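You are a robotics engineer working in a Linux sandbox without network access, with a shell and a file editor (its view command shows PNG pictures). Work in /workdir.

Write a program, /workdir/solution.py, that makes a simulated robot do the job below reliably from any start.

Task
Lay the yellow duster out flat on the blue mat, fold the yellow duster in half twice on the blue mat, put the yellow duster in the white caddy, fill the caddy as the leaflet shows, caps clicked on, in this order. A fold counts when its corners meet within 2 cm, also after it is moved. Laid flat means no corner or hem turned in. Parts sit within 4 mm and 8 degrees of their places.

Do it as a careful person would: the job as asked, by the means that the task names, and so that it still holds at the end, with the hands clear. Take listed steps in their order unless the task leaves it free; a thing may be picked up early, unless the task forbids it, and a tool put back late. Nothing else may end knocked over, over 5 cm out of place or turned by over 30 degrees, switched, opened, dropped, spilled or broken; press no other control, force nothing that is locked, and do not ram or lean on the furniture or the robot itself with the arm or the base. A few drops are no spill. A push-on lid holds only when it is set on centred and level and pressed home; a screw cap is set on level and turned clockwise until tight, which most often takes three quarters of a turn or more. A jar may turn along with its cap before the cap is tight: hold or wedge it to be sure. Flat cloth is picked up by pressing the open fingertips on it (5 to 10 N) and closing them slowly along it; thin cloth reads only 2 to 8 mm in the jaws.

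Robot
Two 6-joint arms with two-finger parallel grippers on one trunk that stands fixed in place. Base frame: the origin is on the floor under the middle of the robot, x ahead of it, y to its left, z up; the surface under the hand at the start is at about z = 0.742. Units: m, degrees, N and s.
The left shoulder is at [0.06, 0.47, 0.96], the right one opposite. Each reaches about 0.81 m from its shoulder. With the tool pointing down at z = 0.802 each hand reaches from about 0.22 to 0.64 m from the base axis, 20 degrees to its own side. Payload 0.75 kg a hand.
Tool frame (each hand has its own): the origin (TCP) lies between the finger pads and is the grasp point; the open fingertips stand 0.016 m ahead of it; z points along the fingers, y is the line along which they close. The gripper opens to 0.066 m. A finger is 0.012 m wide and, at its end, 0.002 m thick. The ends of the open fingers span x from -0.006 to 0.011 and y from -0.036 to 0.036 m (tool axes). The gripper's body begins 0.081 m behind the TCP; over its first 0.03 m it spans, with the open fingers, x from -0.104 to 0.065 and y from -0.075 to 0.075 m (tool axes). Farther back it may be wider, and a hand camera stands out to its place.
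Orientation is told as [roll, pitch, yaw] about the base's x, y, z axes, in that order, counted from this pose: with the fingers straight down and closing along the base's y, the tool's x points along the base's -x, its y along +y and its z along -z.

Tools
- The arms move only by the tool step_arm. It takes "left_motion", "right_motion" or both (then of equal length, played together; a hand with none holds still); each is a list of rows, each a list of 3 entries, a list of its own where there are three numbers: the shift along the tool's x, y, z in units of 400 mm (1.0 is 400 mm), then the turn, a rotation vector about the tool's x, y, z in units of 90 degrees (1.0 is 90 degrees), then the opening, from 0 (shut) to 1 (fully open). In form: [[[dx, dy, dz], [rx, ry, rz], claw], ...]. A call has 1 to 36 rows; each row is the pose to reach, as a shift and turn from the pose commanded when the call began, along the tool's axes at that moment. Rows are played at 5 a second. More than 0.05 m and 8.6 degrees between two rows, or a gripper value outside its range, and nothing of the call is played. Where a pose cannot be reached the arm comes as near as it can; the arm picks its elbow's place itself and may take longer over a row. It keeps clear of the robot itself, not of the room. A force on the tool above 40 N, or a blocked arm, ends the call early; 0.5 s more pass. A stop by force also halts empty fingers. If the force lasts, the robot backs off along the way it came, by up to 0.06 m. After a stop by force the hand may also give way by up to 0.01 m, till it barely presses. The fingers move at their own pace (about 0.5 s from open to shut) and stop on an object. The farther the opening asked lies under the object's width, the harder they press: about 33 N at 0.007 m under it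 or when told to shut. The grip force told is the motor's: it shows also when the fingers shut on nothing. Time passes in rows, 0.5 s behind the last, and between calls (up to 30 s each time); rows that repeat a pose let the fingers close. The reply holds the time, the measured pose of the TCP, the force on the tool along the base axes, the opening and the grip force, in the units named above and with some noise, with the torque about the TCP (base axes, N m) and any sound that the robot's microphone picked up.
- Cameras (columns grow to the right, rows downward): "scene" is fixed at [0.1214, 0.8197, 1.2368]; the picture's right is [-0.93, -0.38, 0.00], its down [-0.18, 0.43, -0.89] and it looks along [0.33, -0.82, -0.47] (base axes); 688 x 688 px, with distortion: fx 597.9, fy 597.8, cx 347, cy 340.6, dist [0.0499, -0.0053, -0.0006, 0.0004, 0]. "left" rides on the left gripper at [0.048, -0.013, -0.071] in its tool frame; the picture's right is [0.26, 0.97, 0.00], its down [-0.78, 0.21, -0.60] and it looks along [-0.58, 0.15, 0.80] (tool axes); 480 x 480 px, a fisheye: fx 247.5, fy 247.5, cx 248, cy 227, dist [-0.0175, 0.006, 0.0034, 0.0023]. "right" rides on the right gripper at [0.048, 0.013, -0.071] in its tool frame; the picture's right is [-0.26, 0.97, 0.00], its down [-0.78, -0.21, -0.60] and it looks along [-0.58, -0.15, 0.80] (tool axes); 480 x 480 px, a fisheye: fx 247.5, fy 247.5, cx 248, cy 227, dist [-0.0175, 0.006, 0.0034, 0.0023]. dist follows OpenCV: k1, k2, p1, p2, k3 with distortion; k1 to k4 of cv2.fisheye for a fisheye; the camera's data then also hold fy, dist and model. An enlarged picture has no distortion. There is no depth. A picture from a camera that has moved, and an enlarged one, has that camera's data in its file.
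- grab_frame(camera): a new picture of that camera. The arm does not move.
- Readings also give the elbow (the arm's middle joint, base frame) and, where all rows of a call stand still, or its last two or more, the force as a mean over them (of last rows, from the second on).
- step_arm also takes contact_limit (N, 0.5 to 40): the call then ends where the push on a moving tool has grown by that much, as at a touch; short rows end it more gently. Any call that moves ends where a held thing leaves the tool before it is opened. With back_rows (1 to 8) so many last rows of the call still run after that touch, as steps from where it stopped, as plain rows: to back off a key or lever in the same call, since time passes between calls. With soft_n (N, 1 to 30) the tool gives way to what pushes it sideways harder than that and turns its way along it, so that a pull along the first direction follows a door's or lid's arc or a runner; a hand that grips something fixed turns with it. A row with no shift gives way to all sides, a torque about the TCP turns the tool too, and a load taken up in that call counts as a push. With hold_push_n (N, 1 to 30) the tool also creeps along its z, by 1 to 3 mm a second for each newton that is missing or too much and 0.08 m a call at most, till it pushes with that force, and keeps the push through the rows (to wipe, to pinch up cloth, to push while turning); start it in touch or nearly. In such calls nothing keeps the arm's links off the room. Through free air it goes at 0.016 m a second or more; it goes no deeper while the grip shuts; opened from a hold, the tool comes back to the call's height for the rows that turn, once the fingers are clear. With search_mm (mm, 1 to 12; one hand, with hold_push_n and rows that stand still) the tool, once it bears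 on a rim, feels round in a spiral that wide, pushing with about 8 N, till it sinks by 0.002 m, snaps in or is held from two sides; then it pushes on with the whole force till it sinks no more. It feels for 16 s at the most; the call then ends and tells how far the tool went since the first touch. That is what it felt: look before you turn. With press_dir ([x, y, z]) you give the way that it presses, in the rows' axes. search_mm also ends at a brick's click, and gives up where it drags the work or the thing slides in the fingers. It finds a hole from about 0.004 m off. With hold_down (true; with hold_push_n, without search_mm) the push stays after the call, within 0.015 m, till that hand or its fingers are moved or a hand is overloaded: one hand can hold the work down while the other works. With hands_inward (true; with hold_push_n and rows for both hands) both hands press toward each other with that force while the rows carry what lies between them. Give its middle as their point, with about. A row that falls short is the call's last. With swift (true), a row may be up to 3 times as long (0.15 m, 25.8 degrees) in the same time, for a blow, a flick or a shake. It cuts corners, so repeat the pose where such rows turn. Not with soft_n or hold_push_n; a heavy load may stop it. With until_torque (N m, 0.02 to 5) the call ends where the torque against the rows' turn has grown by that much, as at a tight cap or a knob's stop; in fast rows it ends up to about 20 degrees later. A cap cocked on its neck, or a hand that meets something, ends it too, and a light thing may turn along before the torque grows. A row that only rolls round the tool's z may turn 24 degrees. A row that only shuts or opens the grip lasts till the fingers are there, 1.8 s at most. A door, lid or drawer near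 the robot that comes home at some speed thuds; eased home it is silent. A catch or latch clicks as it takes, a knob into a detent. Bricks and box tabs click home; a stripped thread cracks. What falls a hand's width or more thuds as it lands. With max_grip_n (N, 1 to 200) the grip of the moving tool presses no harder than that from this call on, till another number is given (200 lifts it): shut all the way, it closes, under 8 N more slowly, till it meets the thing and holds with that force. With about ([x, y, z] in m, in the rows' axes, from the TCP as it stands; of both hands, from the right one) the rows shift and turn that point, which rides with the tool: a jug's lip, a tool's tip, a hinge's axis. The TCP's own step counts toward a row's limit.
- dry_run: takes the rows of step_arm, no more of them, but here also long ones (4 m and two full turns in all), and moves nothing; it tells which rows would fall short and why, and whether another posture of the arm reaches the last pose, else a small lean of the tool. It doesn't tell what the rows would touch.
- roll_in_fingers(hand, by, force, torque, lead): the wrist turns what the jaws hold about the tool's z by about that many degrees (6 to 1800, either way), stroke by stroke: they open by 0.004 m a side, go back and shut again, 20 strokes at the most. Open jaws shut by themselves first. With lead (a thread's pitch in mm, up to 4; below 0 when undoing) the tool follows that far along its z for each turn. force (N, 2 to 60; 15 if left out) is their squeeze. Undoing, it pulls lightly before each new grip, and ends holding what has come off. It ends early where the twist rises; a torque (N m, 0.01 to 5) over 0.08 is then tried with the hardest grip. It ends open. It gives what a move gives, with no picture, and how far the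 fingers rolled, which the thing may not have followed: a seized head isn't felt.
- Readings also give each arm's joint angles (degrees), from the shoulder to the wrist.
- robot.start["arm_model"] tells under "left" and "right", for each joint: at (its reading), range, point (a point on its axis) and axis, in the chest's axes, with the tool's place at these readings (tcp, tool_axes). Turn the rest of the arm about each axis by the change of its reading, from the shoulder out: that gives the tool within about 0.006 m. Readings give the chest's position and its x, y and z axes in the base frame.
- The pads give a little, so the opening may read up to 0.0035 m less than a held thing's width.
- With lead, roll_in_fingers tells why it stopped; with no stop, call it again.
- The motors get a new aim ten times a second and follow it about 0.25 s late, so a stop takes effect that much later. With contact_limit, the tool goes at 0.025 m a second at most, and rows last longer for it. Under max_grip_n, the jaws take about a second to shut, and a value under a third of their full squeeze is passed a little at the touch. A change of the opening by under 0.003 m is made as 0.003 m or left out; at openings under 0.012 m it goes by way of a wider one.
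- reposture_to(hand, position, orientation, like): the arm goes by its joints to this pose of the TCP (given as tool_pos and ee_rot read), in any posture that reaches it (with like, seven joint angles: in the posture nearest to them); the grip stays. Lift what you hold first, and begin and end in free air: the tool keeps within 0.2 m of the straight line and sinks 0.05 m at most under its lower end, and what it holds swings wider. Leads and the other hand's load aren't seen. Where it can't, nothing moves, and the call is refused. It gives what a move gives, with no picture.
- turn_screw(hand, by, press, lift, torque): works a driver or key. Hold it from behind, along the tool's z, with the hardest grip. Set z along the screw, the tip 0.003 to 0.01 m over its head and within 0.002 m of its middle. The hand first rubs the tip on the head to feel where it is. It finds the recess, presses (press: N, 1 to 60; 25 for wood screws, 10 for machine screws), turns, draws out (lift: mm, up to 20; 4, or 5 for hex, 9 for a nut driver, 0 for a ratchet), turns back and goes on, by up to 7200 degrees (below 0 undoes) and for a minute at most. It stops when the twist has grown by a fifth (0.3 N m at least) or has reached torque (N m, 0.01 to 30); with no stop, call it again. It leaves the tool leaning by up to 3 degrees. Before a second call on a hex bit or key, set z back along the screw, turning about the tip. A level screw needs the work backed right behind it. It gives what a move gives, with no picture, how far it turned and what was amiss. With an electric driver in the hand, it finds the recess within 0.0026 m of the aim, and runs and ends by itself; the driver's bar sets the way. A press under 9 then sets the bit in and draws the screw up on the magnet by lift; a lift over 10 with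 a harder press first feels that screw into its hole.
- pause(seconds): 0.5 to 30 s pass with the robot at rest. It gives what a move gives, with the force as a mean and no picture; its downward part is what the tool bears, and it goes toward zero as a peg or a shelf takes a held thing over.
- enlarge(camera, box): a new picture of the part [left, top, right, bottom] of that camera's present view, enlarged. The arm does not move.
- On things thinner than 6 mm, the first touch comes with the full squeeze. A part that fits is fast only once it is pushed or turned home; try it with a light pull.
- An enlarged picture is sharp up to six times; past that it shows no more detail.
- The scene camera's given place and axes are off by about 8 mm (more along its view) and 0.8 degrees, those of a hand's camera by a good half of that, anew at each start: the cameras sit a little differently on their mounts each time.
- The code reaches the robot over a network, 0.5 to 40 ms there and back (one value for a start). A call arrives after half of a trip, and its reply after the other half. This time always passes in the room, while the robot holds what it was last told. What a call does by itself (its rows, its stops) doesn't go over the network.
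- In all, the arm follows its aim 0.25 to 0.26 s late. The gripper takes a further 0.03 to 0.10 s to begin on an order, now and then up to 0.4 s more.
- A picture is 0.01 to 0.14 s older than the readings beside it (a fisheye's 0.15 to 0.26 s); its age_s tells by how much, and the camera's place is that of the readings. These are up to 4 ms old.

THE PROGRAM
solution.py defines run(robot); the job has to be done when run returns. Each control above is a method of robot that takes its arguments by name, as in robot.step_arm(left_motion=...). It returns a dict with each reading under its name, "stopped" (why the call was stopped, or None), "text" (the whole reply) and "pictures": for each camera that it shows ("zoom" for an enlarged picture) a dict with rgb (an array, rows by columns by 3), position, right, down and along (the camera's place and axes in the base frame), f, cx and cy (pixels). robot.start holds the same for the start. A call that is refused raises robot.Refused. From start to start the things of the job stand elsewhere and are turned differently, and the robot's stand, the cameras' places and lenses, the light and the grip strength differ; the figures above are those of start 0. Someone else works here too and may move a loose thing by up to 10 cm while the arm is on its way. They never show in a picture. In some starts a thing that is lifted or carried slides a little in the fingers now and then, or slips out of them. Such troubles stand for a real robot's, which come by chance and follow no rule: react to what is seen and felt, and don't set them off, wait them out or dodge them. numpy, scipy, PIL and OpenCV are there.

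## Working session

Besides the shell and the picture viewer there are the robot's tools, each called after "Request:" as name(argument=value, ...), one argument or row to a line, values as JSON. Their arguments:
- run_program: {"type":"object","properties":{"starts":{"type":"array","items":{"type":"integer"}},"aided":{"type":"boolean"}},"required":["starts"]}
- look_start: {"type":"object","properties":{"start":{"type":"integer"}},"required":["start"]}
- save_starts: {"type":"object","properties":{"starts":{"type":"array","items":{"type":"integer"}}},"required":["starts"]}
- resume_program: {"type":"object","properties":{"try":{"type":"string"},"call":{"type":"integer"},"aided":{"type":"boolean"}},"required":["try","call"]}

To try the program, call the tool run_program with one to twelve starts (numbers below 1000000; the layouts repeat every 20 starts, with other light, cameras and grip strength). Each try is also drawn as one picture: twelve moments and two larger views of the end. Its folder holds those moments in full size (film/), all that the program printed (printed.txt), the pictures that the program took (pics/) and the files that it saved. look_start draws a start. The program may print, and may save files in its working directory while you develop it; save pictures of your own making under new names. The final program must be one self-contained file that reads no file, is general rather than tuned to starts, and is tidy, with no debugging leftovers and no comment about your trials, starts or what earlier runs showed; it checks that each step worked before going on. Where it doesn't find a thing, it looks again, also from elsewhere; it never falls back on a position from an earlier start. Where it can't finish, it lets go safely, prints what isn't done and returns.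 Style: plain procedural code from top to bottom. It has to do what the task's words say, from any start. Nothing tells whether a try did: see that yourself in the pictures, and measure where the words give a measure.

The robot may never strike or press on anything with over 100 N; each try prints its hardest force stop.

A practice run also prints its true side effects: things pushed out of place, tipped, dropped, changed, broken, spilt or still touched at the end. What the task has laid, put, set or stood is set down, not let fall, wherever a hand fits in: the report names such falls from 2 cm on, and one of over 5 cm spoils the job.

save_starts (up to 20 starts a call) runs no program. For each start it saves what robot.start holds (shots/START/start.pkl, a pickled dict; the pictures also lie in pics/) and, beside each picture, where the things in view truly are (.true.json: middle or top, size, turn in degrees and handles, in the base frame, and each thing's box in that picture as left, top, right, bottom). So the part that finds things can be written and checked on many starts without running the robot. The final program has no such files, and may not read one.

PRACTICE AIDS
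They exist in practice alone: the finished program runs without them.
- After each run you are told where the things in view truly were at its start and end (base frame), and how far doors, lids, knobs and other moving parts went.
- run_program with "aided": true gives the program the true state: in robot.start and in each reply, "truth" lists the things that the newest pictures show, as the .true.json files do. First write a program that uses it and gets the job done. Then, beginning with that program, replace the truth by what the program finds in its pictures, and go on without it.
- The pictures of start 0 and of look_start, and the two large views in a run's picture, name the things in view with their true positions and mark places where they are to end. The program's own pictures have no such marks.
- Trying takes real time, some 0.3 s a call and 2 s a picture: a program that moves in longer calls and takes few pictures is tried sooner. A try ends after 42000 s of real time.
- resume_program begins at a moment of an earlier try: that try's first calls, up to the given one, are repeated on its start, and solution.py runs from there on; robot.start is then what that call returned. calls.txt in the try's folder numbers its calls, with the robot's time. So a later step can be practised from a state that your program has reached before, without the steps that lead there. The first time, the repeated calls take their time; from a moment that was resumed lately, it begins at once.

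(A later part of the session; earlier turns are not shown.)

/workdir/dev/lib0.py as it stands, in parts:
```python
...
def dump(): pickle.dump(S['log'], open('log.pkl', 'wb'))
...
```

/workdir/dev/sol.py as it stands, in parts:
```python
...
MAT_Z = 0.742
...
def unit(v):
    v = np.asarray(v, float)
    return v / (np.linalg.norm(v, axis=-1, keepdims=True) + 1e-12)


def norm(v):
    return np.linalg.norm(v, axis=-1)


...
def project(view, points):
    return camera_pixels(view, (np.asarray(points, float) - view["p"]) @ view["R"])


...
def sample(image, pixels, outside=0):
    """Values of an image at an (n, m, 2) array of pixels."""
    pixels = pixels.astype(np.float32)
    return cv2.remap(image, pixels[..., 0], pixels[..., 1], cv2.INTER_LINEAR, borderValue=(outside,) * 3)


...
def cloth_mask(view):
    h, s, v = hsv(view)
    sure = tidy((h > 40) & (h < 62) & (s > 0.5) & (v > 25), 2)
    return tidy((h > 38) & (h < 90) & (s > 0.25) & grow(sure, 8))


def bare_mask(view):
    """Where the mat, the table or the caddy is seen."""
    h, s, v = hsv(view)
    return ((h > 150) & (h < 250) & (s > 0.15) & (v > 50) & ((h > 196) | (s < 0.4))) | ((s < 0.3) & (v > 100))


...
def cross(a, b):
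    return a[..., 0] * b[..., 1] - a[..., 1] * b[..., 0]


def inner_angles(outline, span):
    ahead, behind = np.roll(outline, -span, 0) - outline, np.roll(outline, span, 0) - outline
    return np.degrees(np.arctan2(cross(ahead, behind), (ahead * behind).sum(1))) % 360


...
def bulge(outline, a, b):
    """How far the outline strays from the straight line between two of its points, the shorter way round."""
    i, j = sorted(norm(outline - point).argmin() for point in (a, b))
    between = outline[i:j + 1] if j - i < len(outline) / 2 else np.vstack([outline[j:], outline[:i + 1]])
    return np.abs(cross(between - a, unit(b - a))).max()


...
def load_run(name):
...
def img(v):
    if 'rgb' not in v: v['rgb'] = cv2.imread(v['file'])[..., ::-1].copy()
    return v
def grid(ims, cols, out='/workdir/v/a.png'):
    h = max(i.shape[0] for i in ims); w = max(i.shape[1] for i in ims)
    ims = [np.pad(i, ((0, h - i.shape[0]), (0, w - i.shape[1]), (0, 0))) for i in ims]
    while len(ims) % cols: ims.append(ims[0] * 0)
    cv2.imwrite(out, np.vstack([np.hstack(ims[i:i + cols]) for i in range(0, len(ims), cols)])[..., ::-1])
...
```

View /workdir/v/a.png

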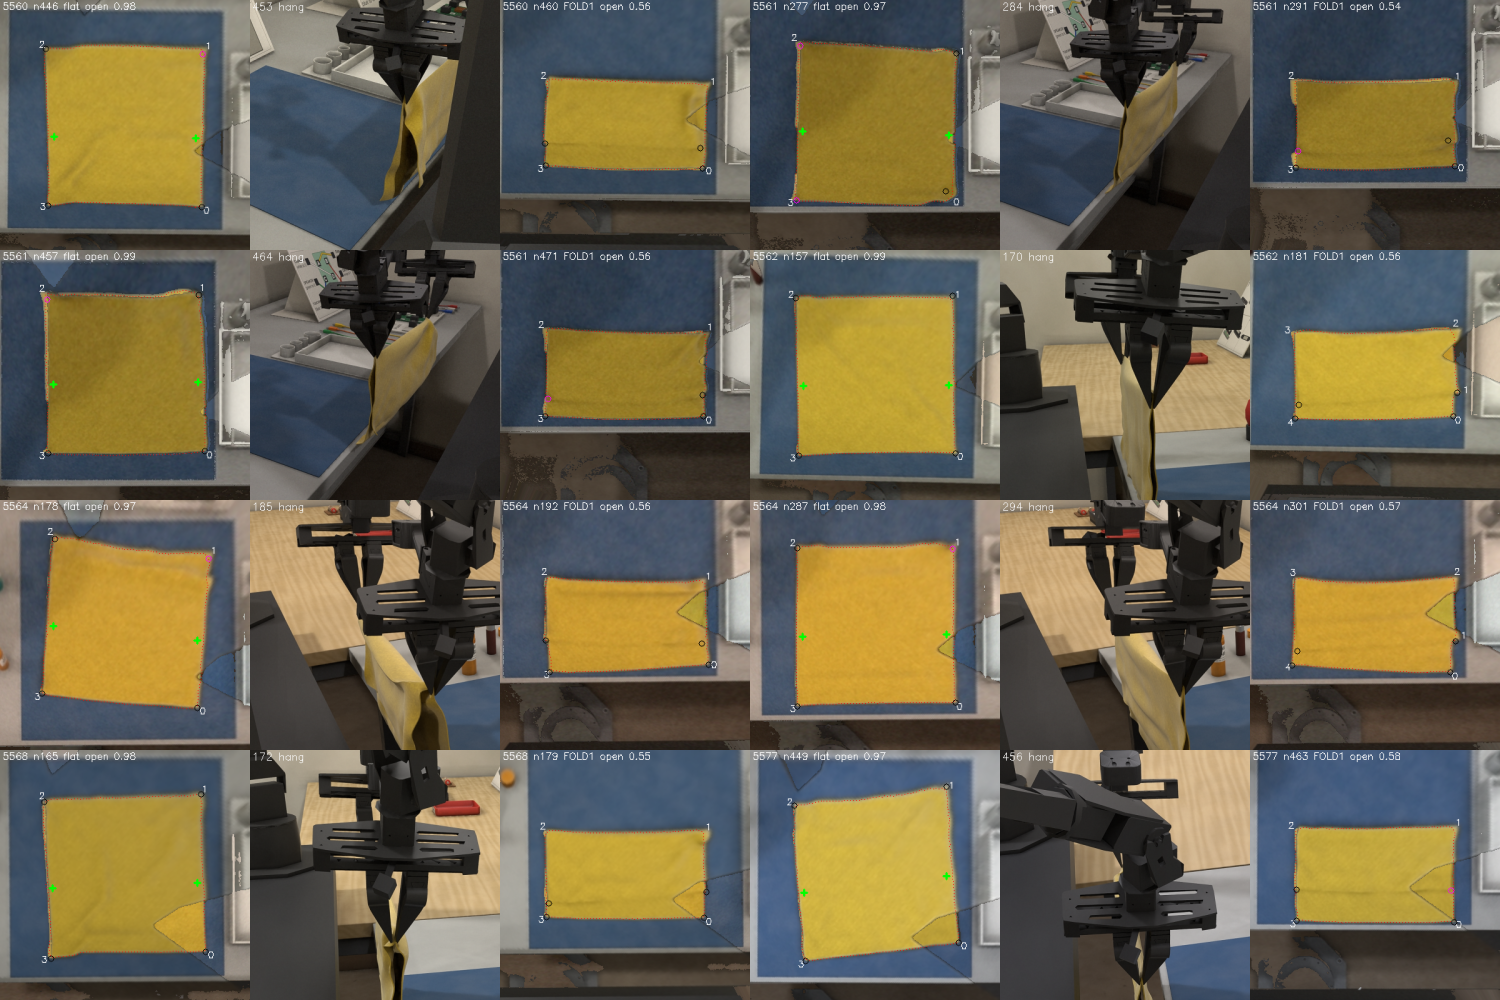

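```bash
cd /workdir; cat > dev/stat34.py <<'E'
import sys,glob,os,re
sys.path.insert(0,'/workdir/dev')
from sol import *
rows=[]
for d in sorted(sum([glob.glob('/workdir/runs/'+p) for p in sys.argv[1:]],[])):
    for f in sorted(glob.glob(d+'/cloth_*.pkl')):
        c=pickle.load(open(f,'rb'))
        if c['tag']!='flat' or 'true' not in c: continue
        o=c['outline']
        for k in c['corners']:
            i=norm(o-k).argmin(); ahead=np.roll(o,-i,0); behind=np.roll(ahead[::-1],1,0)
            (p,a),(q,b)=[(s[14:24].mean(0),unit(s[30:42].mean(0)-s[14:24].mean(0))) for s in (ahead,behind)]
            ideal=p+a*cross(q-p,b)/cross(a,b); t=c['true'][norm(c['true'][:,:2]-ideal).argmin()]
            inward=unit(a+b); tip=min(c['tips'],key=lambda tip:norm(tip['at']-k))
            rows.append((round((t[:2]-ideal)@inward*1000),round((t[2]-MAT_Z)*1000),round(((o-ideal)@inward).min()*1000,1),round(tip['angle']),round(inner_angles(o,10)[tip['index']]),round(norm(tip['at']-k)*1000,1),c['open'],d[-13:-10]+'_'+d[-4:],f[-8:-4]))
print(len(rows))
print('true in, z, cut, angle, angle10, tip-corner')
for r in sorted(rows,reverse=True)[:28]: print(r)
print('by cut')
for r in sorted(rows,key=lambda r:-r[2])[:25]: print(r)
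A=np.array([r[:6] for r in rows]); print(np.percentile(A,[50,80,90,95],axis=0))
E
python3 dev/stat34.py '04[0-5]_*' '061_*'
```

```text
452
true in, z, cut, angle, angle10, tip-corner
(20, 15, np.float64(6.1), 106, 120, np.float64(7.3), 0.98, '041_4560', '0474')
(18, 16, np.float64(9.5), 107, 123, np.float64(7.0), 1.0, '061_5572', '0351')
(17, 2, np.float64(1.3), 107, 127, np.float64(8.9), 0.97, '061_5561', '0277')
(16, 14, np.float64(9.3), 101, 112, np.float64(5.2), 0.97, '045_5520', '0509')
(15, 1, np.float64(7.6), 100, 117, np.float64(9.4), 0.95, '041_4602', '0373')
(14, 28, np.float64(2.9), 99, 105, np.float64(3.5), 0.97, '040_4557', '0186')
(14, 10, np.float64(11.2), 110, 121, np.float64(3.6), 0.96, '044_5426', '0390')
(14, 8, np.float64(14.1), 104, 120, np.float64(5.1), 0.97, '045_5538', '0134')
(13, 8, np.float64(12.2), 101, 118, np.float64(4.3), 0.99, '043_5179', '0119')
(13, 3, np.float64(12.1), 108, 120, np.float64(3.4), 0.99, '061_5561', '0457')
(13, 1, np.float64(6.7), 103, 111, np.float64(9.2), 0.95, '041_4602', '0373')
(13, 1, np.float64(5.8), 102, 118, np.float64(10.8), 0.94, '044_5404', '0357')
(12, 13, np.float64(7.6), 100, 117, np.float64(5.5), 0.98, '044_5303', '0232')
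(12, 13, np.float64(6.0), 88, 108, np.float64(5.8), 1.0, '045_5522', '0311')
(12, 1, np.float64(5.9), 102, 116, np.float64(5.7), 0.98, '045_5522', '0125')
(12, 1, np.float64(0.3), 97, 109, np.float64(4.3), 0.98, '045_5538', '0457')
(11, 8, np.float64(9.1), 101, 100, np.float64(1.5), 0.97, '061_5564', '0178')
(10, 17, np.float64(5.9), 100, 115, np.float64(7.1), 0.98, '061_5560', '0446')
(10, 16, np.float64(9.7), 104, 115, np.float64(3.4), 0.98, '061_5564', '0287')
(10, 15, np.float64(0.8), 84, 88, np.float64(1.8), 0.99, '061_5561', '0457')
(10, 13, np.float64(5.9), 94, 113, np.float64(7.0), 0.98, '061_5560', '0150')
(10, 8, np.float64(8.0), 103, 112, np.float64(4.6), 0.98, '061_5566', '0411')
(10, 1, np.float64(11.5), 104, 120, np.float64(5.5), 0.98, '041_4729', '0288')
(10, 1, np.float64(4.0), 90, 102, np.float64(3.4), 0.96, '044_5426', '0390')
(9, 4, np.float64(9.4), 99, 116, np.float64(5.9), 0.98, '044_5380', '0353')
(9, 3, np.float64(8.1), 94, 118, np.float64(8.0), 0.98, '042_4800', '0143')
(9, 2, np.float64(9.5), 107, 121, np.float64(4.3), 0.94, '044_5404', '0357')
(9, 1, np.float64(12.3), 112, 127, np.float64(5.8), 1.0, '044_5497', '0428')
by cut
(14, 8, np.float64(14.1), 104, 120, np.float64(5.1), 0.97, '045_5538', '0134')
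(9, 1, np.float64(12.3), 112, 127, np.float64(5.8), 1.0, '044_5497', '0428')
(13, 8, np.float64(12.2), 101, 118, np.float64(4.3), 0.99, '043_5179', '0119')
(13, 3, np.float64(12.1), 108, 120, np.float64(3.4), 0.99, '061_5561', '0457')
(10, 1, np.float64(11.5), 104, 120, np.float64(5.5), 0.98, '041_4729', '0288')
(14, 10, np.float64(11.2), 110, 121, np.float64(3.6), 0.96, '044_5426', '0390')
(8, 1, np.float64(11.0), 109, 121, np.float64(4.2), 0.97, '045_5521', '0333')
(7, 1, np.float64(10.8), 95, 112, np.float64(4.8), 0.96, '041_4752', '0371')
(7, 1, np.float64(10.3), 110, 119, np.float64(5.9), 1.0, '061_5574', '0301')
(5, 1, np.float64(10.2), 107, 117, np.float64(6.1), 0.98, '043_5052', '0130')
(5, 1, np.float64(9.7), 102, 126, np.float64(8.0), 1.0, '045_5532', '0205')
(10, 16, np.float64(9.7), 104, 115, np.float64(3.4), 0.98, '061_5564', '0287')
(6, 1, np.float64(9.6), 103, 126, np.float64(7.3), 1.0, '041_4644', '0356')
(3, 1, np.float64(9.6), 102, 119, np.float64(6.0), 0.98, '041_4774', '0463')
(6, 2, np.float64(9.6), 111, 125, np.float64(8.0), 0.99, '061_5562', '0157')
(5, 1, np.float64(9.6), 107, 119, np.float64(5.0), 0.96, '061_5572', '0161')
(9, 2, np.float64(9.5), 107, 121, np.float64(4.3), 0.94, '044_5404', '0357')
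(18, 16, np.float64(9.5), 107, 123, np.float64(7.0), 1.0, '061_5572', '0351')
(9, 4, np.float64(9.4), 99, 116, np.float64(5.9), 0.98, '044_5380', '0353')
(16, 14, np.float64(9.3), 101, 112, np.float64(5.2), 0.97, '045_5520', '0509')
(6, 1, np.float64(9.2), 103, 120, np.float64(6.6), 0.98, '061_5568', '0165')
(11, 8, np.float64(9.1), 101, 100, np.float64(1.5), 0.97, '061_5564', '0178')
(3, 2, np.float64(9.0), 98, 113, np.float64(4.5), 0.98, '044_5474', '0114')
(6, 1, np.float64(9.0), 107, 118, np.float64(5.5), 0.99, '045_5529', '0101')
(1, 6, np.float64(9.0), 100, 113, np.float64(6.0), 0.97, '061_5577', '0449')
[[  0.     3.     3.4   91.5  105.     4.6 ]
 [  5.     9.     5.88 100.   113.     6.3 ]
 [  7.    12.     7.79 103.   117.     7.4 ]
 [ 10.    13.     9.   107.   120.     8.  ]]
```

```bash
cd /workdir; cat > dev/corn2.py <<'E'
import sys,glob,os,re
sys.path.insert(0,'/workdir/dev')
from sol import *
rows=[]
for d in sorted(sum([glob.glob('/workdir/runs/'+p) for p in sys.argv[1:]],[])):
    log=None
    for f in sorted(glob.glob(d+'/cloth_*.pkl')):
        c=pickle.load(open(f,'rb'))
        if c['tag']!='flat' or 'true' not in c: continue
        if log is None: log,views=load_run(os.path.basename(d)); vn={v['n']:v for v in views}
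        T=c['true']; o=c['outline']
        for j,k in enumerate(c['corners']):
            a,b=unit(c['corners'][(j+1)%4]-k),unit(c['corners'][j-1]-k)
            t=T[norm(T[:,:2]-k).argmin()]
            g=np.arange(-0.02,0.08,0.0005); P=k+g[:,None,None]*a+g[:,None]*b; P=np.dstack([P,np.full(P.shape[:2],MAT_Z+0.0015)])
            ims=[];ms=[]
            for n in c['views']:
                v=img(vn[n]); px=project(v,P); ims.append(sample(v['rgb'],px)); ms.append((sample(cloth_mask(v).astype(np.float32),px)>0.5,sample(bare_mask(v).astype(np.float32),px)>0.5))
            rows.append(dict(id=d[-13:-10]+'_'+d[-4:]+' '+f[-8:-4],ims=ims,ms=ms,t=np.r_[np.linalg.solve(np.c_[a,b],t[:2]-k),t[2]-MAT_Z]*1000,open=c['open']))
pickle.dump(rows,open('/workdir/dev/corn2.pkl','wb')); print(len(rows))
E
timeout 560 python3 dev/corn2.py '04[0-5]_*' '061_*'; cat > dev/corn3.py <<'E'
import sys
sys.path.insert(0,'/workdir/dev')
from sol import *
rows=pickle.load(open('/workdir/dev/corn2.pkl','rb'))
ims=[]
for r in sorted(rows,key=lambda r:-(r['t'][0]+r['t'][1]))[:28]:
    for im in r['ims']:
        im=np.ascontiguousarray(im[:180,:180]); cv2.circle(im,(int(r['t'][1]*2+40),int(r['t'][0]*2+40)),3,(255,0,0),-1)
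        cv2.putText(im,'%s z%d'%(r['id'],r['t'][2]),(2,172),0,0.42,(0,0,0),1); ims.append(im)
grid(ims,8)
E
python3 dev/corn3.py
```

```text
452
```

View /workdir/v/a.png

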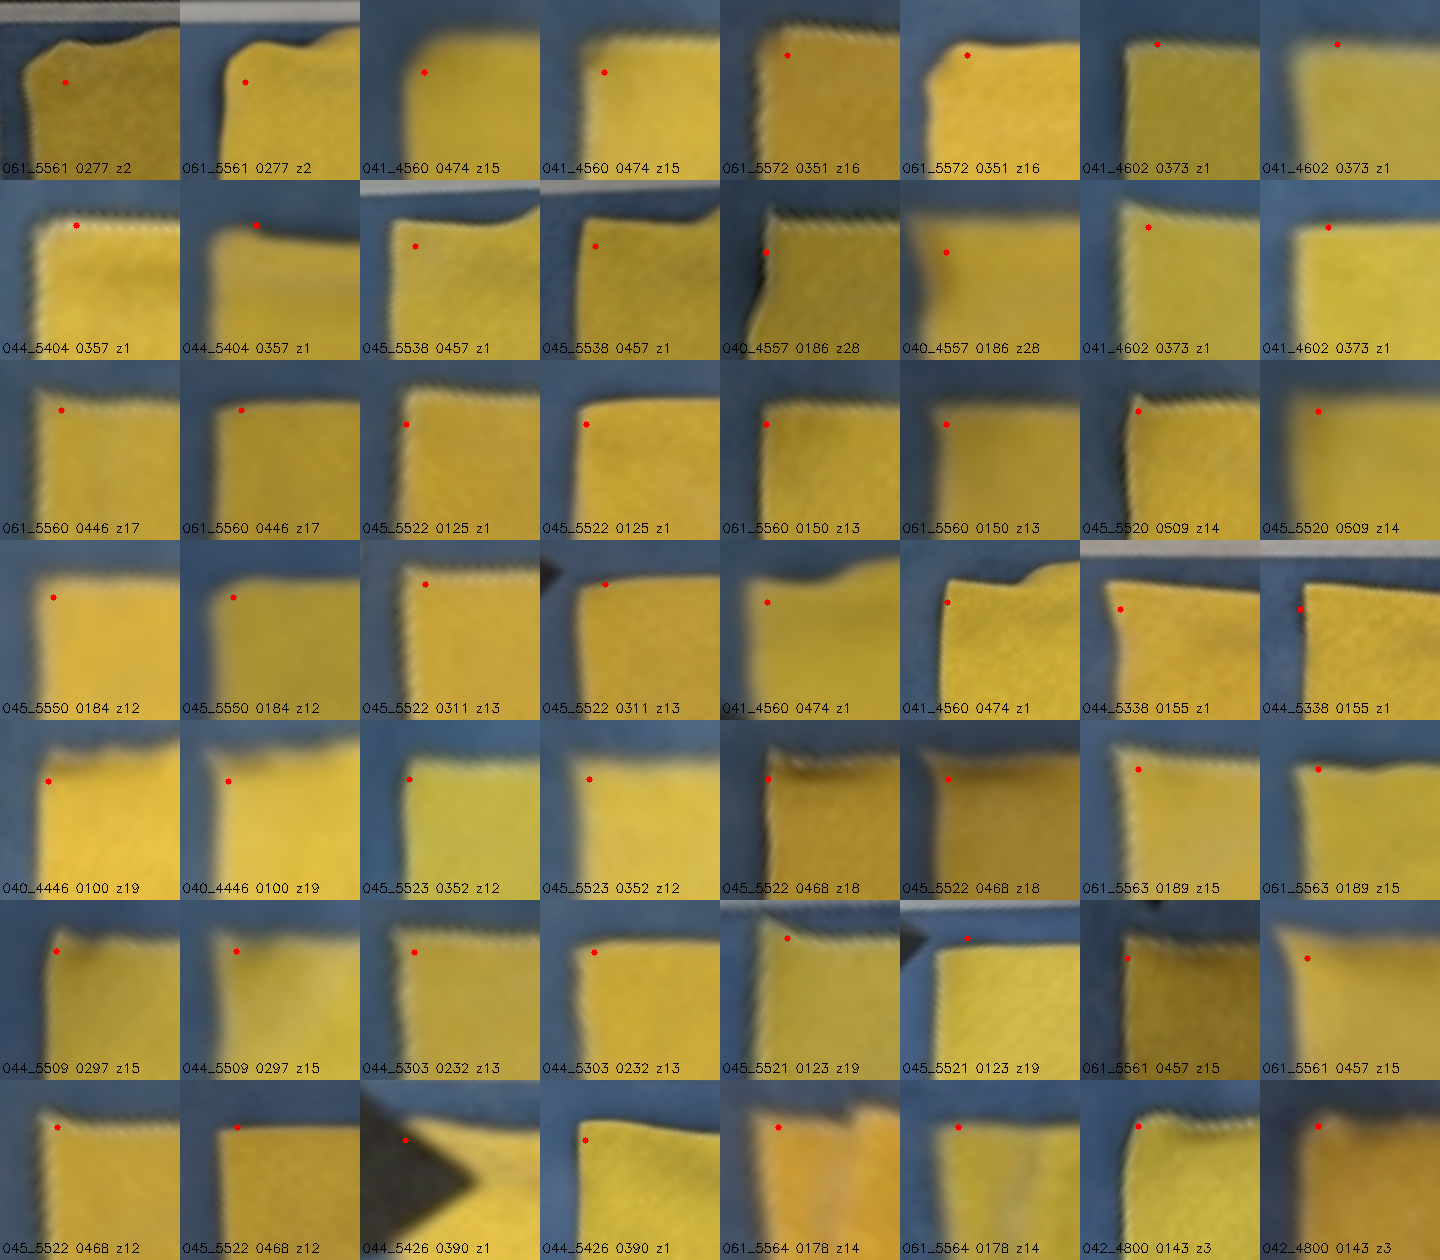

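```bash
cd /workdir; cat > dev/stat35.py <<'E'
import sys,glob,os,re
sys.path.insert(0,'/workdir/dev')
from sol import *
rows=[]
for d in sorted(sum([glob.glob('/workdir/runs/'+p) for p in sys.argv[1:]],[])):
    for f in sorted(glob.glob(d+'/cloth_*.pkl')):
        c=pickle.load(open(f,'rb'))
        if c['tag']!='flat' or 'true' not in c: continue
        K=c['corners']; T=np.array([c['true'][norm(c['true'][:,:2]-k).argmin()] for k in K])
        L=norm(K-np.roll(K,1,0))*1000; TL=norm(T-np.roll(T,1,0))*1000; D=norm(K-np.roll(K,2,0))[:2]*1000; TD=norm(T-np.roll(T,2,0))[:2]*1000
        ang=max(min(c['tips'],key=lambda tip:norm(tip['at']-k))['angle'] for k in K)
        bl=max(bulge(c['outline'],a,b) for a,b in zip(K,np.roll(K,1,0)))*1000
        rows.append((round(TL.min()),round(TD.min()),c['open'],round((T[:,2].max()-MAT_Z)*1000),'|',round(L.min()),round(D.min()),round(c['share'],3),round(ang),round(bl,1),d[-13:-10]+'_'+d[-4:],f[-8:-4]))
print(len(rows)); print('true side, diag, open, z | side diag share angle bulge')
for r in sorted(rows)[:40]: print(*r)
A=np.array([r[:4]+r[5:10] for r in rows],float); print(np.percentile(A,[5,10,20,30,50,70,80,90],axis=0))
E
python3 dev/stat35.py '04[0-5]_*' '061_*'
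```

```text
113
true side, diag, open, z | side diag share angle bulge
277 412 0.97 12 | 303 444 1.015 107 8.4 061_5561 0277
283 418 0.98 14 | 302 434 1.002 101 9.7 045_5538 0457
286 420 0.95 6 | 302 437 0.976 91 11.4 044_5338 0155
289 411 0.98 15 | 305 441 1.013 106 10.4 041_4560 0474
290 421 0.96 10 | 302 436 0.983 110 11.2 044_5426 0390
293 421 0.95 1 | 304 436 0.994 107 7.1 041_4602 0373
296 427 0.94 4 | 304 435 0.971 107 11.8 044_5404 0357
298 427 0.97 19 | 303 438 0.998 108 10.6 040_4446 0100
300 432 1.0 13 | 307 436 1.012 103 8.4 045_5523 0136
301 431 0.97 14 | 311 443 1.013 101 9.6 061_5564 0178
302 438 0.97 15 | 304 434 0.995 104 5.4 045_5538 0134
302 439 0.96 11 | 300 435 0.98 107 5.8 061_5572 0161
303 434 1.0 16 | 313 448 1.011 107 5.7 061_5572 0351
303 435 0.97 18 | 302 435 1.001 109 4.4 045_5521 0333
303 438 0.98 19 | 311 447 1.017 100 5.3 045_5521 0123
303 438 0.99 15 | 306 444 1.036 108 9.6 061_5561 0457
304 433 0.98 4 | 306 441 0.997 102 5.2 045_5522 0125
304 434 0.97 28 | 310 443 1.01 101 7.4 040_4557 0186
304 442 0.97 9 | 304 437 0.99 98 4.3 042_4905 0107
305 438 0.95 10 | 298 428 0.975 107 9.7 040_4383 0114
305 440 0.97 11 | 305 433 0.981 94 4.5 043_5182 0115
305 440 0.97 11 | 308 444 0.988 97 7.8 041_4686 0383
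306 434 0.97 6 | 308 425 0.981 91 8.5 041_4581 0470
306 438 0.96 12 | 304 442 0.995 95 7.4 044_5281 0328
306 439 0.97 11 | 300 426 0.983 111 6.6 040_4341 0127
306 439 0.98 18 | 316 448 1.028 100 6.4 045_5522 0468
306 440 0.97 10 | 307 441 0.99 111 9.5 044_5338 0320
306 440 0.98 9 | 311 444 0.998 103 6.5 061_5566 0411
307 434 0.98 17 | 312 449 1.012 100 9.1 061_5560 0446
307 435 0.97 12 | 306 439 0.982 100 5.0 041_4774 0157
307 436 0.97 13 | 308 443 0.989 108 7.0 061_5574 0122
307 436 0.97 14 | 314 445 0.993 101 7.9 045_5520 0509
307 439 0.98 13 | 313 449 1.008 94 5.6 061_5560 0150
307 441 0.97 9 | 302 433 0.987 102 5.2 044_5509 0115
307 441 0.97 11 | 305 436 0.992 96 4.7 045_5526 0115
307 441 0.97 15 | 312 444 1.014 96 7.6 044_5380 0148
307 443 0.99 10 | 306 438 1.0 91 5.7 041_4560 0106
308 437 0.99 12 | 314 446 1.008 98 6.1 045_5550 0184
308 437 1.0 13 | 313 448 1.022 103 9.4 045_5522 0311
308 439 0.97 13 | 306 444 0.99 94 11.2 043_5232 0158
[[294.8    424.6      0.96     2.6    302.     433.       0.9816  92.       4.56  ]
 [302.2    433.2      0.97     4.     303.2    435.       0.989   94.       4.84  ]
 [306.     437.       0.97     5.     305.     436.4      0.993   96.       5.34  ]
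 [307.     439.       0.976    8.     306.6    439.6      0.9976  98.       5.6   ]
 [309.     441.       0.98    10.     310.     443.       1.008  101.       6.3   ]
 [311.     443.       0.99    12.     313.     445.       1.013  104.       7.5   ]
 [312.     443.       0.99    13.     314.     446.       1.0166 106.6      8.36  ]
 [314.     444.       1.      15.     315.     448.       1.022  108.       9.58  ]]
```

```bash
cd /workdir; for s in 5569 5578 5562; do echo == $s; grep -h "STEP\|LOST\|MISSED\|short\|VERDICT" runs/061_start$s/dbg.txt | cut -c1-150; done
```

```text
== 5569
[37 44s] STEP 0 None 0.202 [121.0, 188.0, 150.0, 118.0] [1, 1, 1, 1] (0.21, [121, 167, 79, 123, 139, 200])
[50 68s] STEP 1 kite 0.405 [361.0, 189.0, 293.0, 16.0] [0, 1, 0, 1] (0.39, [244, 270, 122, 116, 72, 359])
[65 97s] STEP 2 laid 0.458 [298.0, 182.0, 399.0, 19.0] [0, 1, 1, 0] (0.43, [263, 298, 198, 250, 57, 397])
[81 126s] STEP 3 laid 0.762 [256.0, 313.0, 255.0, 279.0] [1, 1, 1, 0] (0.73, [272, 209, 312, 197, 347, 363])
[98 155s] STEP 4 spread 0.952 [290.0, 308.0, 316.0, 297.0] [1, 1, 1, 1] (0.94, [318, 302, 302, 314, 434, 441])
[120 185s] STEP 5 smoothed 0.957 [284.0, 319.0, 311.0, 311.0] [1, 1, 1, 1] (0.94, [309, 282, 315, 313, 420, 441])
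[141 214s] STEP 6 smoothed 0.972 [293.0, 317.0, 316.0, 320.0] [1, 1, 1, 1] (0.95, [317, 288, 312, 314, 429, 441])
[159 239s] STEP 7 smoothed 0.961 [293.0, 319.0, 311.0, 314.0] [1, 1, 1, 1] (0.94, [313, 288, 315, 311, 427, 441])
[176 268s] STEP 8 spread 0.92 [299.0, 306.0, 320.0, 286.0] [0, 1, 1, 1] (0.91, [319, 277, 293, 304, 408, 434])
[204 308s] STEP 9 smoothed 0.973 [274.0, 315.0, 316.0, 322.0] [1, 1, 1, 1] (0.95, [319, 277, 300, 315, 413, 441])
[224 335s] STEP 10 smoothed 0.972 [302.0, 318.0, 312.0, 312.0] [0, 1, 1, 1] (0.95, [309, 304, 308, 311, 428, 444])
[240 363s] STEP 11 spread 0.972 [304.0, 308.0, 317.0, 296.0] [1, 1, 1, 1] (0.95, [320, 299, 313, 309, 432, 446])
[260 391s] STEP 12 smoothed 0.983 [310.0, 316.0, 318.0, 295.0] [1, 1, 1, 1] (0.96, [318, 293, 317, 316, 436, 444])
[280 418s] STEP 13 smoothed 0.971 [291.0, 311.0, 309.0, 317.0] [1, 1, 1, 1] (0.95, [313, 290, 315, 312, 427, 443])
[300 445s] STEP 14 smoothed 0.972 [290.0, 317.0, 313.0, 321.0] [1, 1, 1, 1] (0.96, [315, 287, 314, 313, 427, 443])
[316 473s] STEP 15 spread 0.913 [270.0, 296.0, 314.0, 317.0] [0, 1, 1, 1] (0.91, [319, 270, 308, 315, 425, 432])
[333 506s] STEP 16 spread 0.882 [262.0, 294.0, 291.0, 316.0] [0, 0, 1, 1] (0.87, [318, 271, 286, 299, 424, 405])
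[355 542s] STEP 17 spread 0.883 [271.0, 298.0, 302.0, 318.0] [0, 1, 1, 1] (0.88, [318, 270, 304, 299, 419, 424])
[372 571s] STEP 18 spread 0.899 [264.0, 297.0, 310.0, 316.0] [0, 1, 1, 1] (0.88, [317, 269, 304, 313, 424, 426])
[385 596s] STEP 19 kite 0.336 [328.0, 121.0, 300.0, 50.0] [0, 1, 0, 0] (0.31, [86, 222, 243, 81, 303, 58])
[400 624s] STEP 20 laid 0.528 [283.0, 61.0, 384.0, 272.0] [1, 0, 1, 1] (0.49, [286, 240, 258, 209, 404, 78])
[407 639s] MISSED
[416 647s] STEP 21 laid 0.516 [268.0, 51.0, 392.0, 272.0] [0, 0, 1, 1] (0.48, [290, 246, 267, 206, 406, 84])
[432 674s] STEP 22 laid 0.851 [307.0, 280.0, 273.0, 328.0] [1, 1, 1, 1] (0.83, [277, 310, 309, 252, 402, 407])
[449 703s] STEP 23 spread 0.912 [290.0, 293.0, 314.0, 304.0] [1, 1, 1, 1] (0.89, [315, 301, 296, 301, 432, 426])
== 5578
[48 62s] STEP 0 None 0.19 [105.0, 180.0, 161.0, 116.0] [1, 1, 1, 1] (0.19, [85, 142, 67, 69, 96, 145])
[61 86s] STEP 1 kite 0.394 [358.0, 180.0, 295.0, 32.0] [0, 0, 1, 0] (0.38, [268, 280, 113, 148, 41, 379])
[76 115s] STEP 2 laid 0.394 [398.0, 11.0, 369.0, 59.0] [0, 0, 0, 1] (0.36, [206, 226, 232, 276, 44, 394])
[92 142s] STEP 3 laid 0.81 [272.0, 301.0, 245.0, 311.0] [1, 1, 1, 1] (0.78, [227, 301, 214, 302, 358, 388])
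[108 170s] STEP 4 spread 0.92 [296.0, 274.0, 315.0, 317.0] [0, 1, 1, 1] (0.9, [314, 308, 282, 314, 434, 427])
[124 205s] STEP 5 spread 0.858 [278.0, 286.0, 293.0, 312.0] [1, 0, 1, 1] (0.84, [279, 289, 311, 309, 417, 421])
[139 232s] STEP 6 laid 0.798 [314.0, 236.0, 259.0, 293.0] [1, 0, 1, 1] (0.76, [270, 290, 186, 313, 383, 368])
[155 266s] STEP 7 spread 0.957 [293.0, 317.0, 319.0, 297.0] [1, 1, 1, 1] (0.93, [291, 313, 315, 300, 441, 421])
[173 292s] STEP 8 smoothed 0.991 [311.0, 321.0, 318.0, 315.0] [1, 1, 1, 1] (0.97, [308, 314, 317, 313, 445, 441])
[187 314s] STEP 9 smoothed 0.994 [314.0, 321.0, 313.0, 317.0] [1, 1, 1, 1] (0.97, [309, 314, 316, 313, 446, 440])
[205 339s] STEP 10 smoothed 0.994 [312.0, 322.0, 319.0, 315.0] [1, 1, 1, 1] (0.97, [309, 315, 316, 313, 446, 441])
[222 368s] STEP 11 spread 0.877 [280.0, 296.0, 319.0, 300.0] [1, 1, 1, 1] (0.85, [306, 311, 298, 289, 423, 427])
[238 395s] STEP 12 laid 0.813 [313.0, 242.0, 269.0, 249.0] [1, 0, 0, 0] (0.78, [194, 308, 205, 272, 357, 347])
[254 423s] STEP 13 laid 0.844 [287.0, 307.0, 265.0, 287.0] [1, 1, 0, 1] (0.82, [251, 293, 222, 309, 395, 369])
[267 448s] STEP 14 kite 0.321 [327.0, 137.0, 311.0, 29.0] [0, 0, 0, 1] (0.3, [282, 16, 39, 280, 269, 42])
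[282 478s] STEP 15 laid 0.337 [388.0, 76.0, 356.0, 16.0] [0, 0, 0, 1] (0.31, [287, 121, 168, 222, 370, 65])
[298 506s] STEP 16 laid 0.335 [366.0, 151.0, 255.0, 89.0] [1, 0, 0, 1] (0.27, [272, 131, 149, 228, 372, 57])
[313 535s] STEP 17 laid 0.262 [389.0, 27.0, 397.0, 21.0] [0, 1, 1, 0] (0.24, [225, 230, 240, 176, 402, 64])
[328 562s] STEP 18 laid 0.282 [338.0, 120.0, 315.0, 7.0] [1, 0, 1, 1] (0.24, [267, 83, 156, 193, 349, 74])
[343 592s] STEP 19 laid 0.37 [424.0, 21.0, 422.0, 31.0] [1, 0, 0, 0] (0.34, [251, 241, 259, 192, 427, 64])
[359 621s] STEP 20 laid 0.681 [166.0, 308.0, 295.0, 281.0] [1, 1, 1, 0] (0.64, [295, 297, 199, 184, 382, 226])
[375 652s] STEP 21 laid 0.876 [262.0, 311.0, 263.0, 312.0] [1, 1, 0, 1] (0.84, [234, 272, 240, 311, 403, 344])
[391 682s] STEP 22 spread 0.991 [315.0, 296.0, 308.0, 317.0] [1, 1, 1, 1] (0.97, [310, 316, 314, 303, 441, 438])
[409 707s] STEP 23 smoothed 1.016 [319.0, 316.0, 318.0, 321.0] [1, 1, 1, 1] (0.99, [316, 317, 314, 314, 444, 448])
[516 847s] VERDICT True
== 5562
[37 46s] STEP 0 None 0.19 [140.0, 128.0, 139.0, 108.0] [0, 1, 1, 0] (0.19, [91, 139, 82, 90, 82, 178])
[50 71s] STEP 1 kite 0.376 [359.0, 163.0, 314.0, 9.0] [0, 1, 1, 1] (0.36, [282, 300, 71, 91, 20, 369])
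[65 101s] STEP 2 laid 0.467 [366.0, 11.0, 425.0, 100.0] [1, 1, 0, 0] (0.44, [290, 294, 218, 250, 32, 410])
[87 142s] STEP 3 laid 0.861 [292.0, 316.0, 251.0, 292.0] [1, 1, 1, 1] (0.81, [293, 261, 315, 181, 340, 401])
[97 162s] MISSED
[106 173s] STEP 4 missed 0.833 [280.0, 301.0, 251.0, 301.0] [1, 0, 1, 0] (0.78, [294, 253, 306, 178, 335, 396])
[122 201s] STEP 5 laid 0.882 [319.0, 276.0, 296.0, 259.0] [1, 1, 0, 1] (0.83, [316, 199, 288, 240, 362, 383])
[139 231s] STEP 6 spread 0.993 [307.0, 302.0, 306.0, 321.0] [1, 1, 1, 1] (0.97, [305, 307, 318, 312, 438, 441])
[157 257s] STEP 7 smoothed 1.013 [322.0, 315.0, 310.0, 316.0] [1, 1, 1, 1] (0.99, [314, 315, 315, 315, 446, 444])
[271 413s] VERDICT False
[271 413s] STEP 0 None 0.283 [172.0, 153.0, 157.0, 163.0] [1, 1, 0, 1] (0.28, [9, 16, 16, 6, 21, 6])
[277 430s] short right [0.3   0.226] 0.44 0.045
[284 444s] STEP 1 kite 0.19 [172.0, 52.0, 178.0, 85.0] [1, 0, 1, 0] (0.17, [87, 81, 19, 9, 27, 83])
[300 478s] STEP 2 laid 0.253 [93.0, 181.0, 203.0, 147.0] [0, 1, 1, 0] (0.24, [136, 62, 100, 21, 119, 123])
[303 482s] STEP 3 laid 0.256 [92.0, 187.0, 194.0, 147.0] [0, 0, 0, 0] (0.24, [136, 62, 100, 21, 119, 123])
[306 485s] STEP 4 laid 0.257 [95.0, 197.0, 193.0, 145.0] [0, 0, 1, 0] (0.24, [136, 62, 100, 21, 119, 123])
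[322 515s] STEP 5 laid 0.527 [166.0, 306.0, 130.0, 291.0] [0, 0, 0, 1] (0.46, [300, 65, 261, 47, 249, 309])
[332 539s] MISSED
[341 549s] STEP 6 laid 0.547 [176.0, 282.0, 168.0, 316.0] [0, 0, 1, 1] (0.49, [299, 35, 303, 31, 293, 306])
[363 589s] STEP 7 laid 0.621 [141.0, 247.0, 245.0, 310.0] [0, 0, 0, 1] (0.59, [290, 285, 298, 36, 299, 310])
[384 625s] STEP 8 laid 0.906 [281.0, 312.0, 277.0, 300.0] [1, 1, 1, 0] (0.88, [270, 251, 313, 262, 381, 391])
[403 654s] STEP 9 smoothed 0.934 [294.0, 317.0, 289.0, 324.0] [1, 1, 1, 1] (0.9, [306, 255, 316, 262, 411, 396])
[419 679s] STEP 10 smoothed 0.927 [298.0, 317.0, 283.0, 320.0] [1, 1, 1, 1] (0.91, [303, 254, 315, 266, 414, 393])
[436 714s] STEP 11 spread 1.011 [322.0, 300.0, 305.0, 321.0] [1, 1, 1, 1] (0.98, [307, 305, 307, 312, 444, 427])
```

```bash
cd /workdir; cat > dev/sn2.py <<'E'
import sys,glob,os,re
sys.path.insert(0,'/workdir/dev')
from sol import *
ims=[]
for a in sys.argv[3:]:
    name,n0,n1=(a.split(':')+['0','99999'])[:3] if ':' not in a else a.split(':')
    d=glob.glob('/workdir/runs/'+name)[0]
    ims+=[cv2.resize(cv2.imread(f)[...,::-1],(int(sys.argv[1]),)*2,interpolation=cv2.INTER_AREA) for f in sorted(glob.glob(d+'/snap_*.png')) if int(n0)<=int(f[-8:-4])<=int(n1)]
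grid(ims,int(sys.argv[2]))
E
python3 dev/sn2.py 215 7 061_start5569
```

```text
(no output)
```

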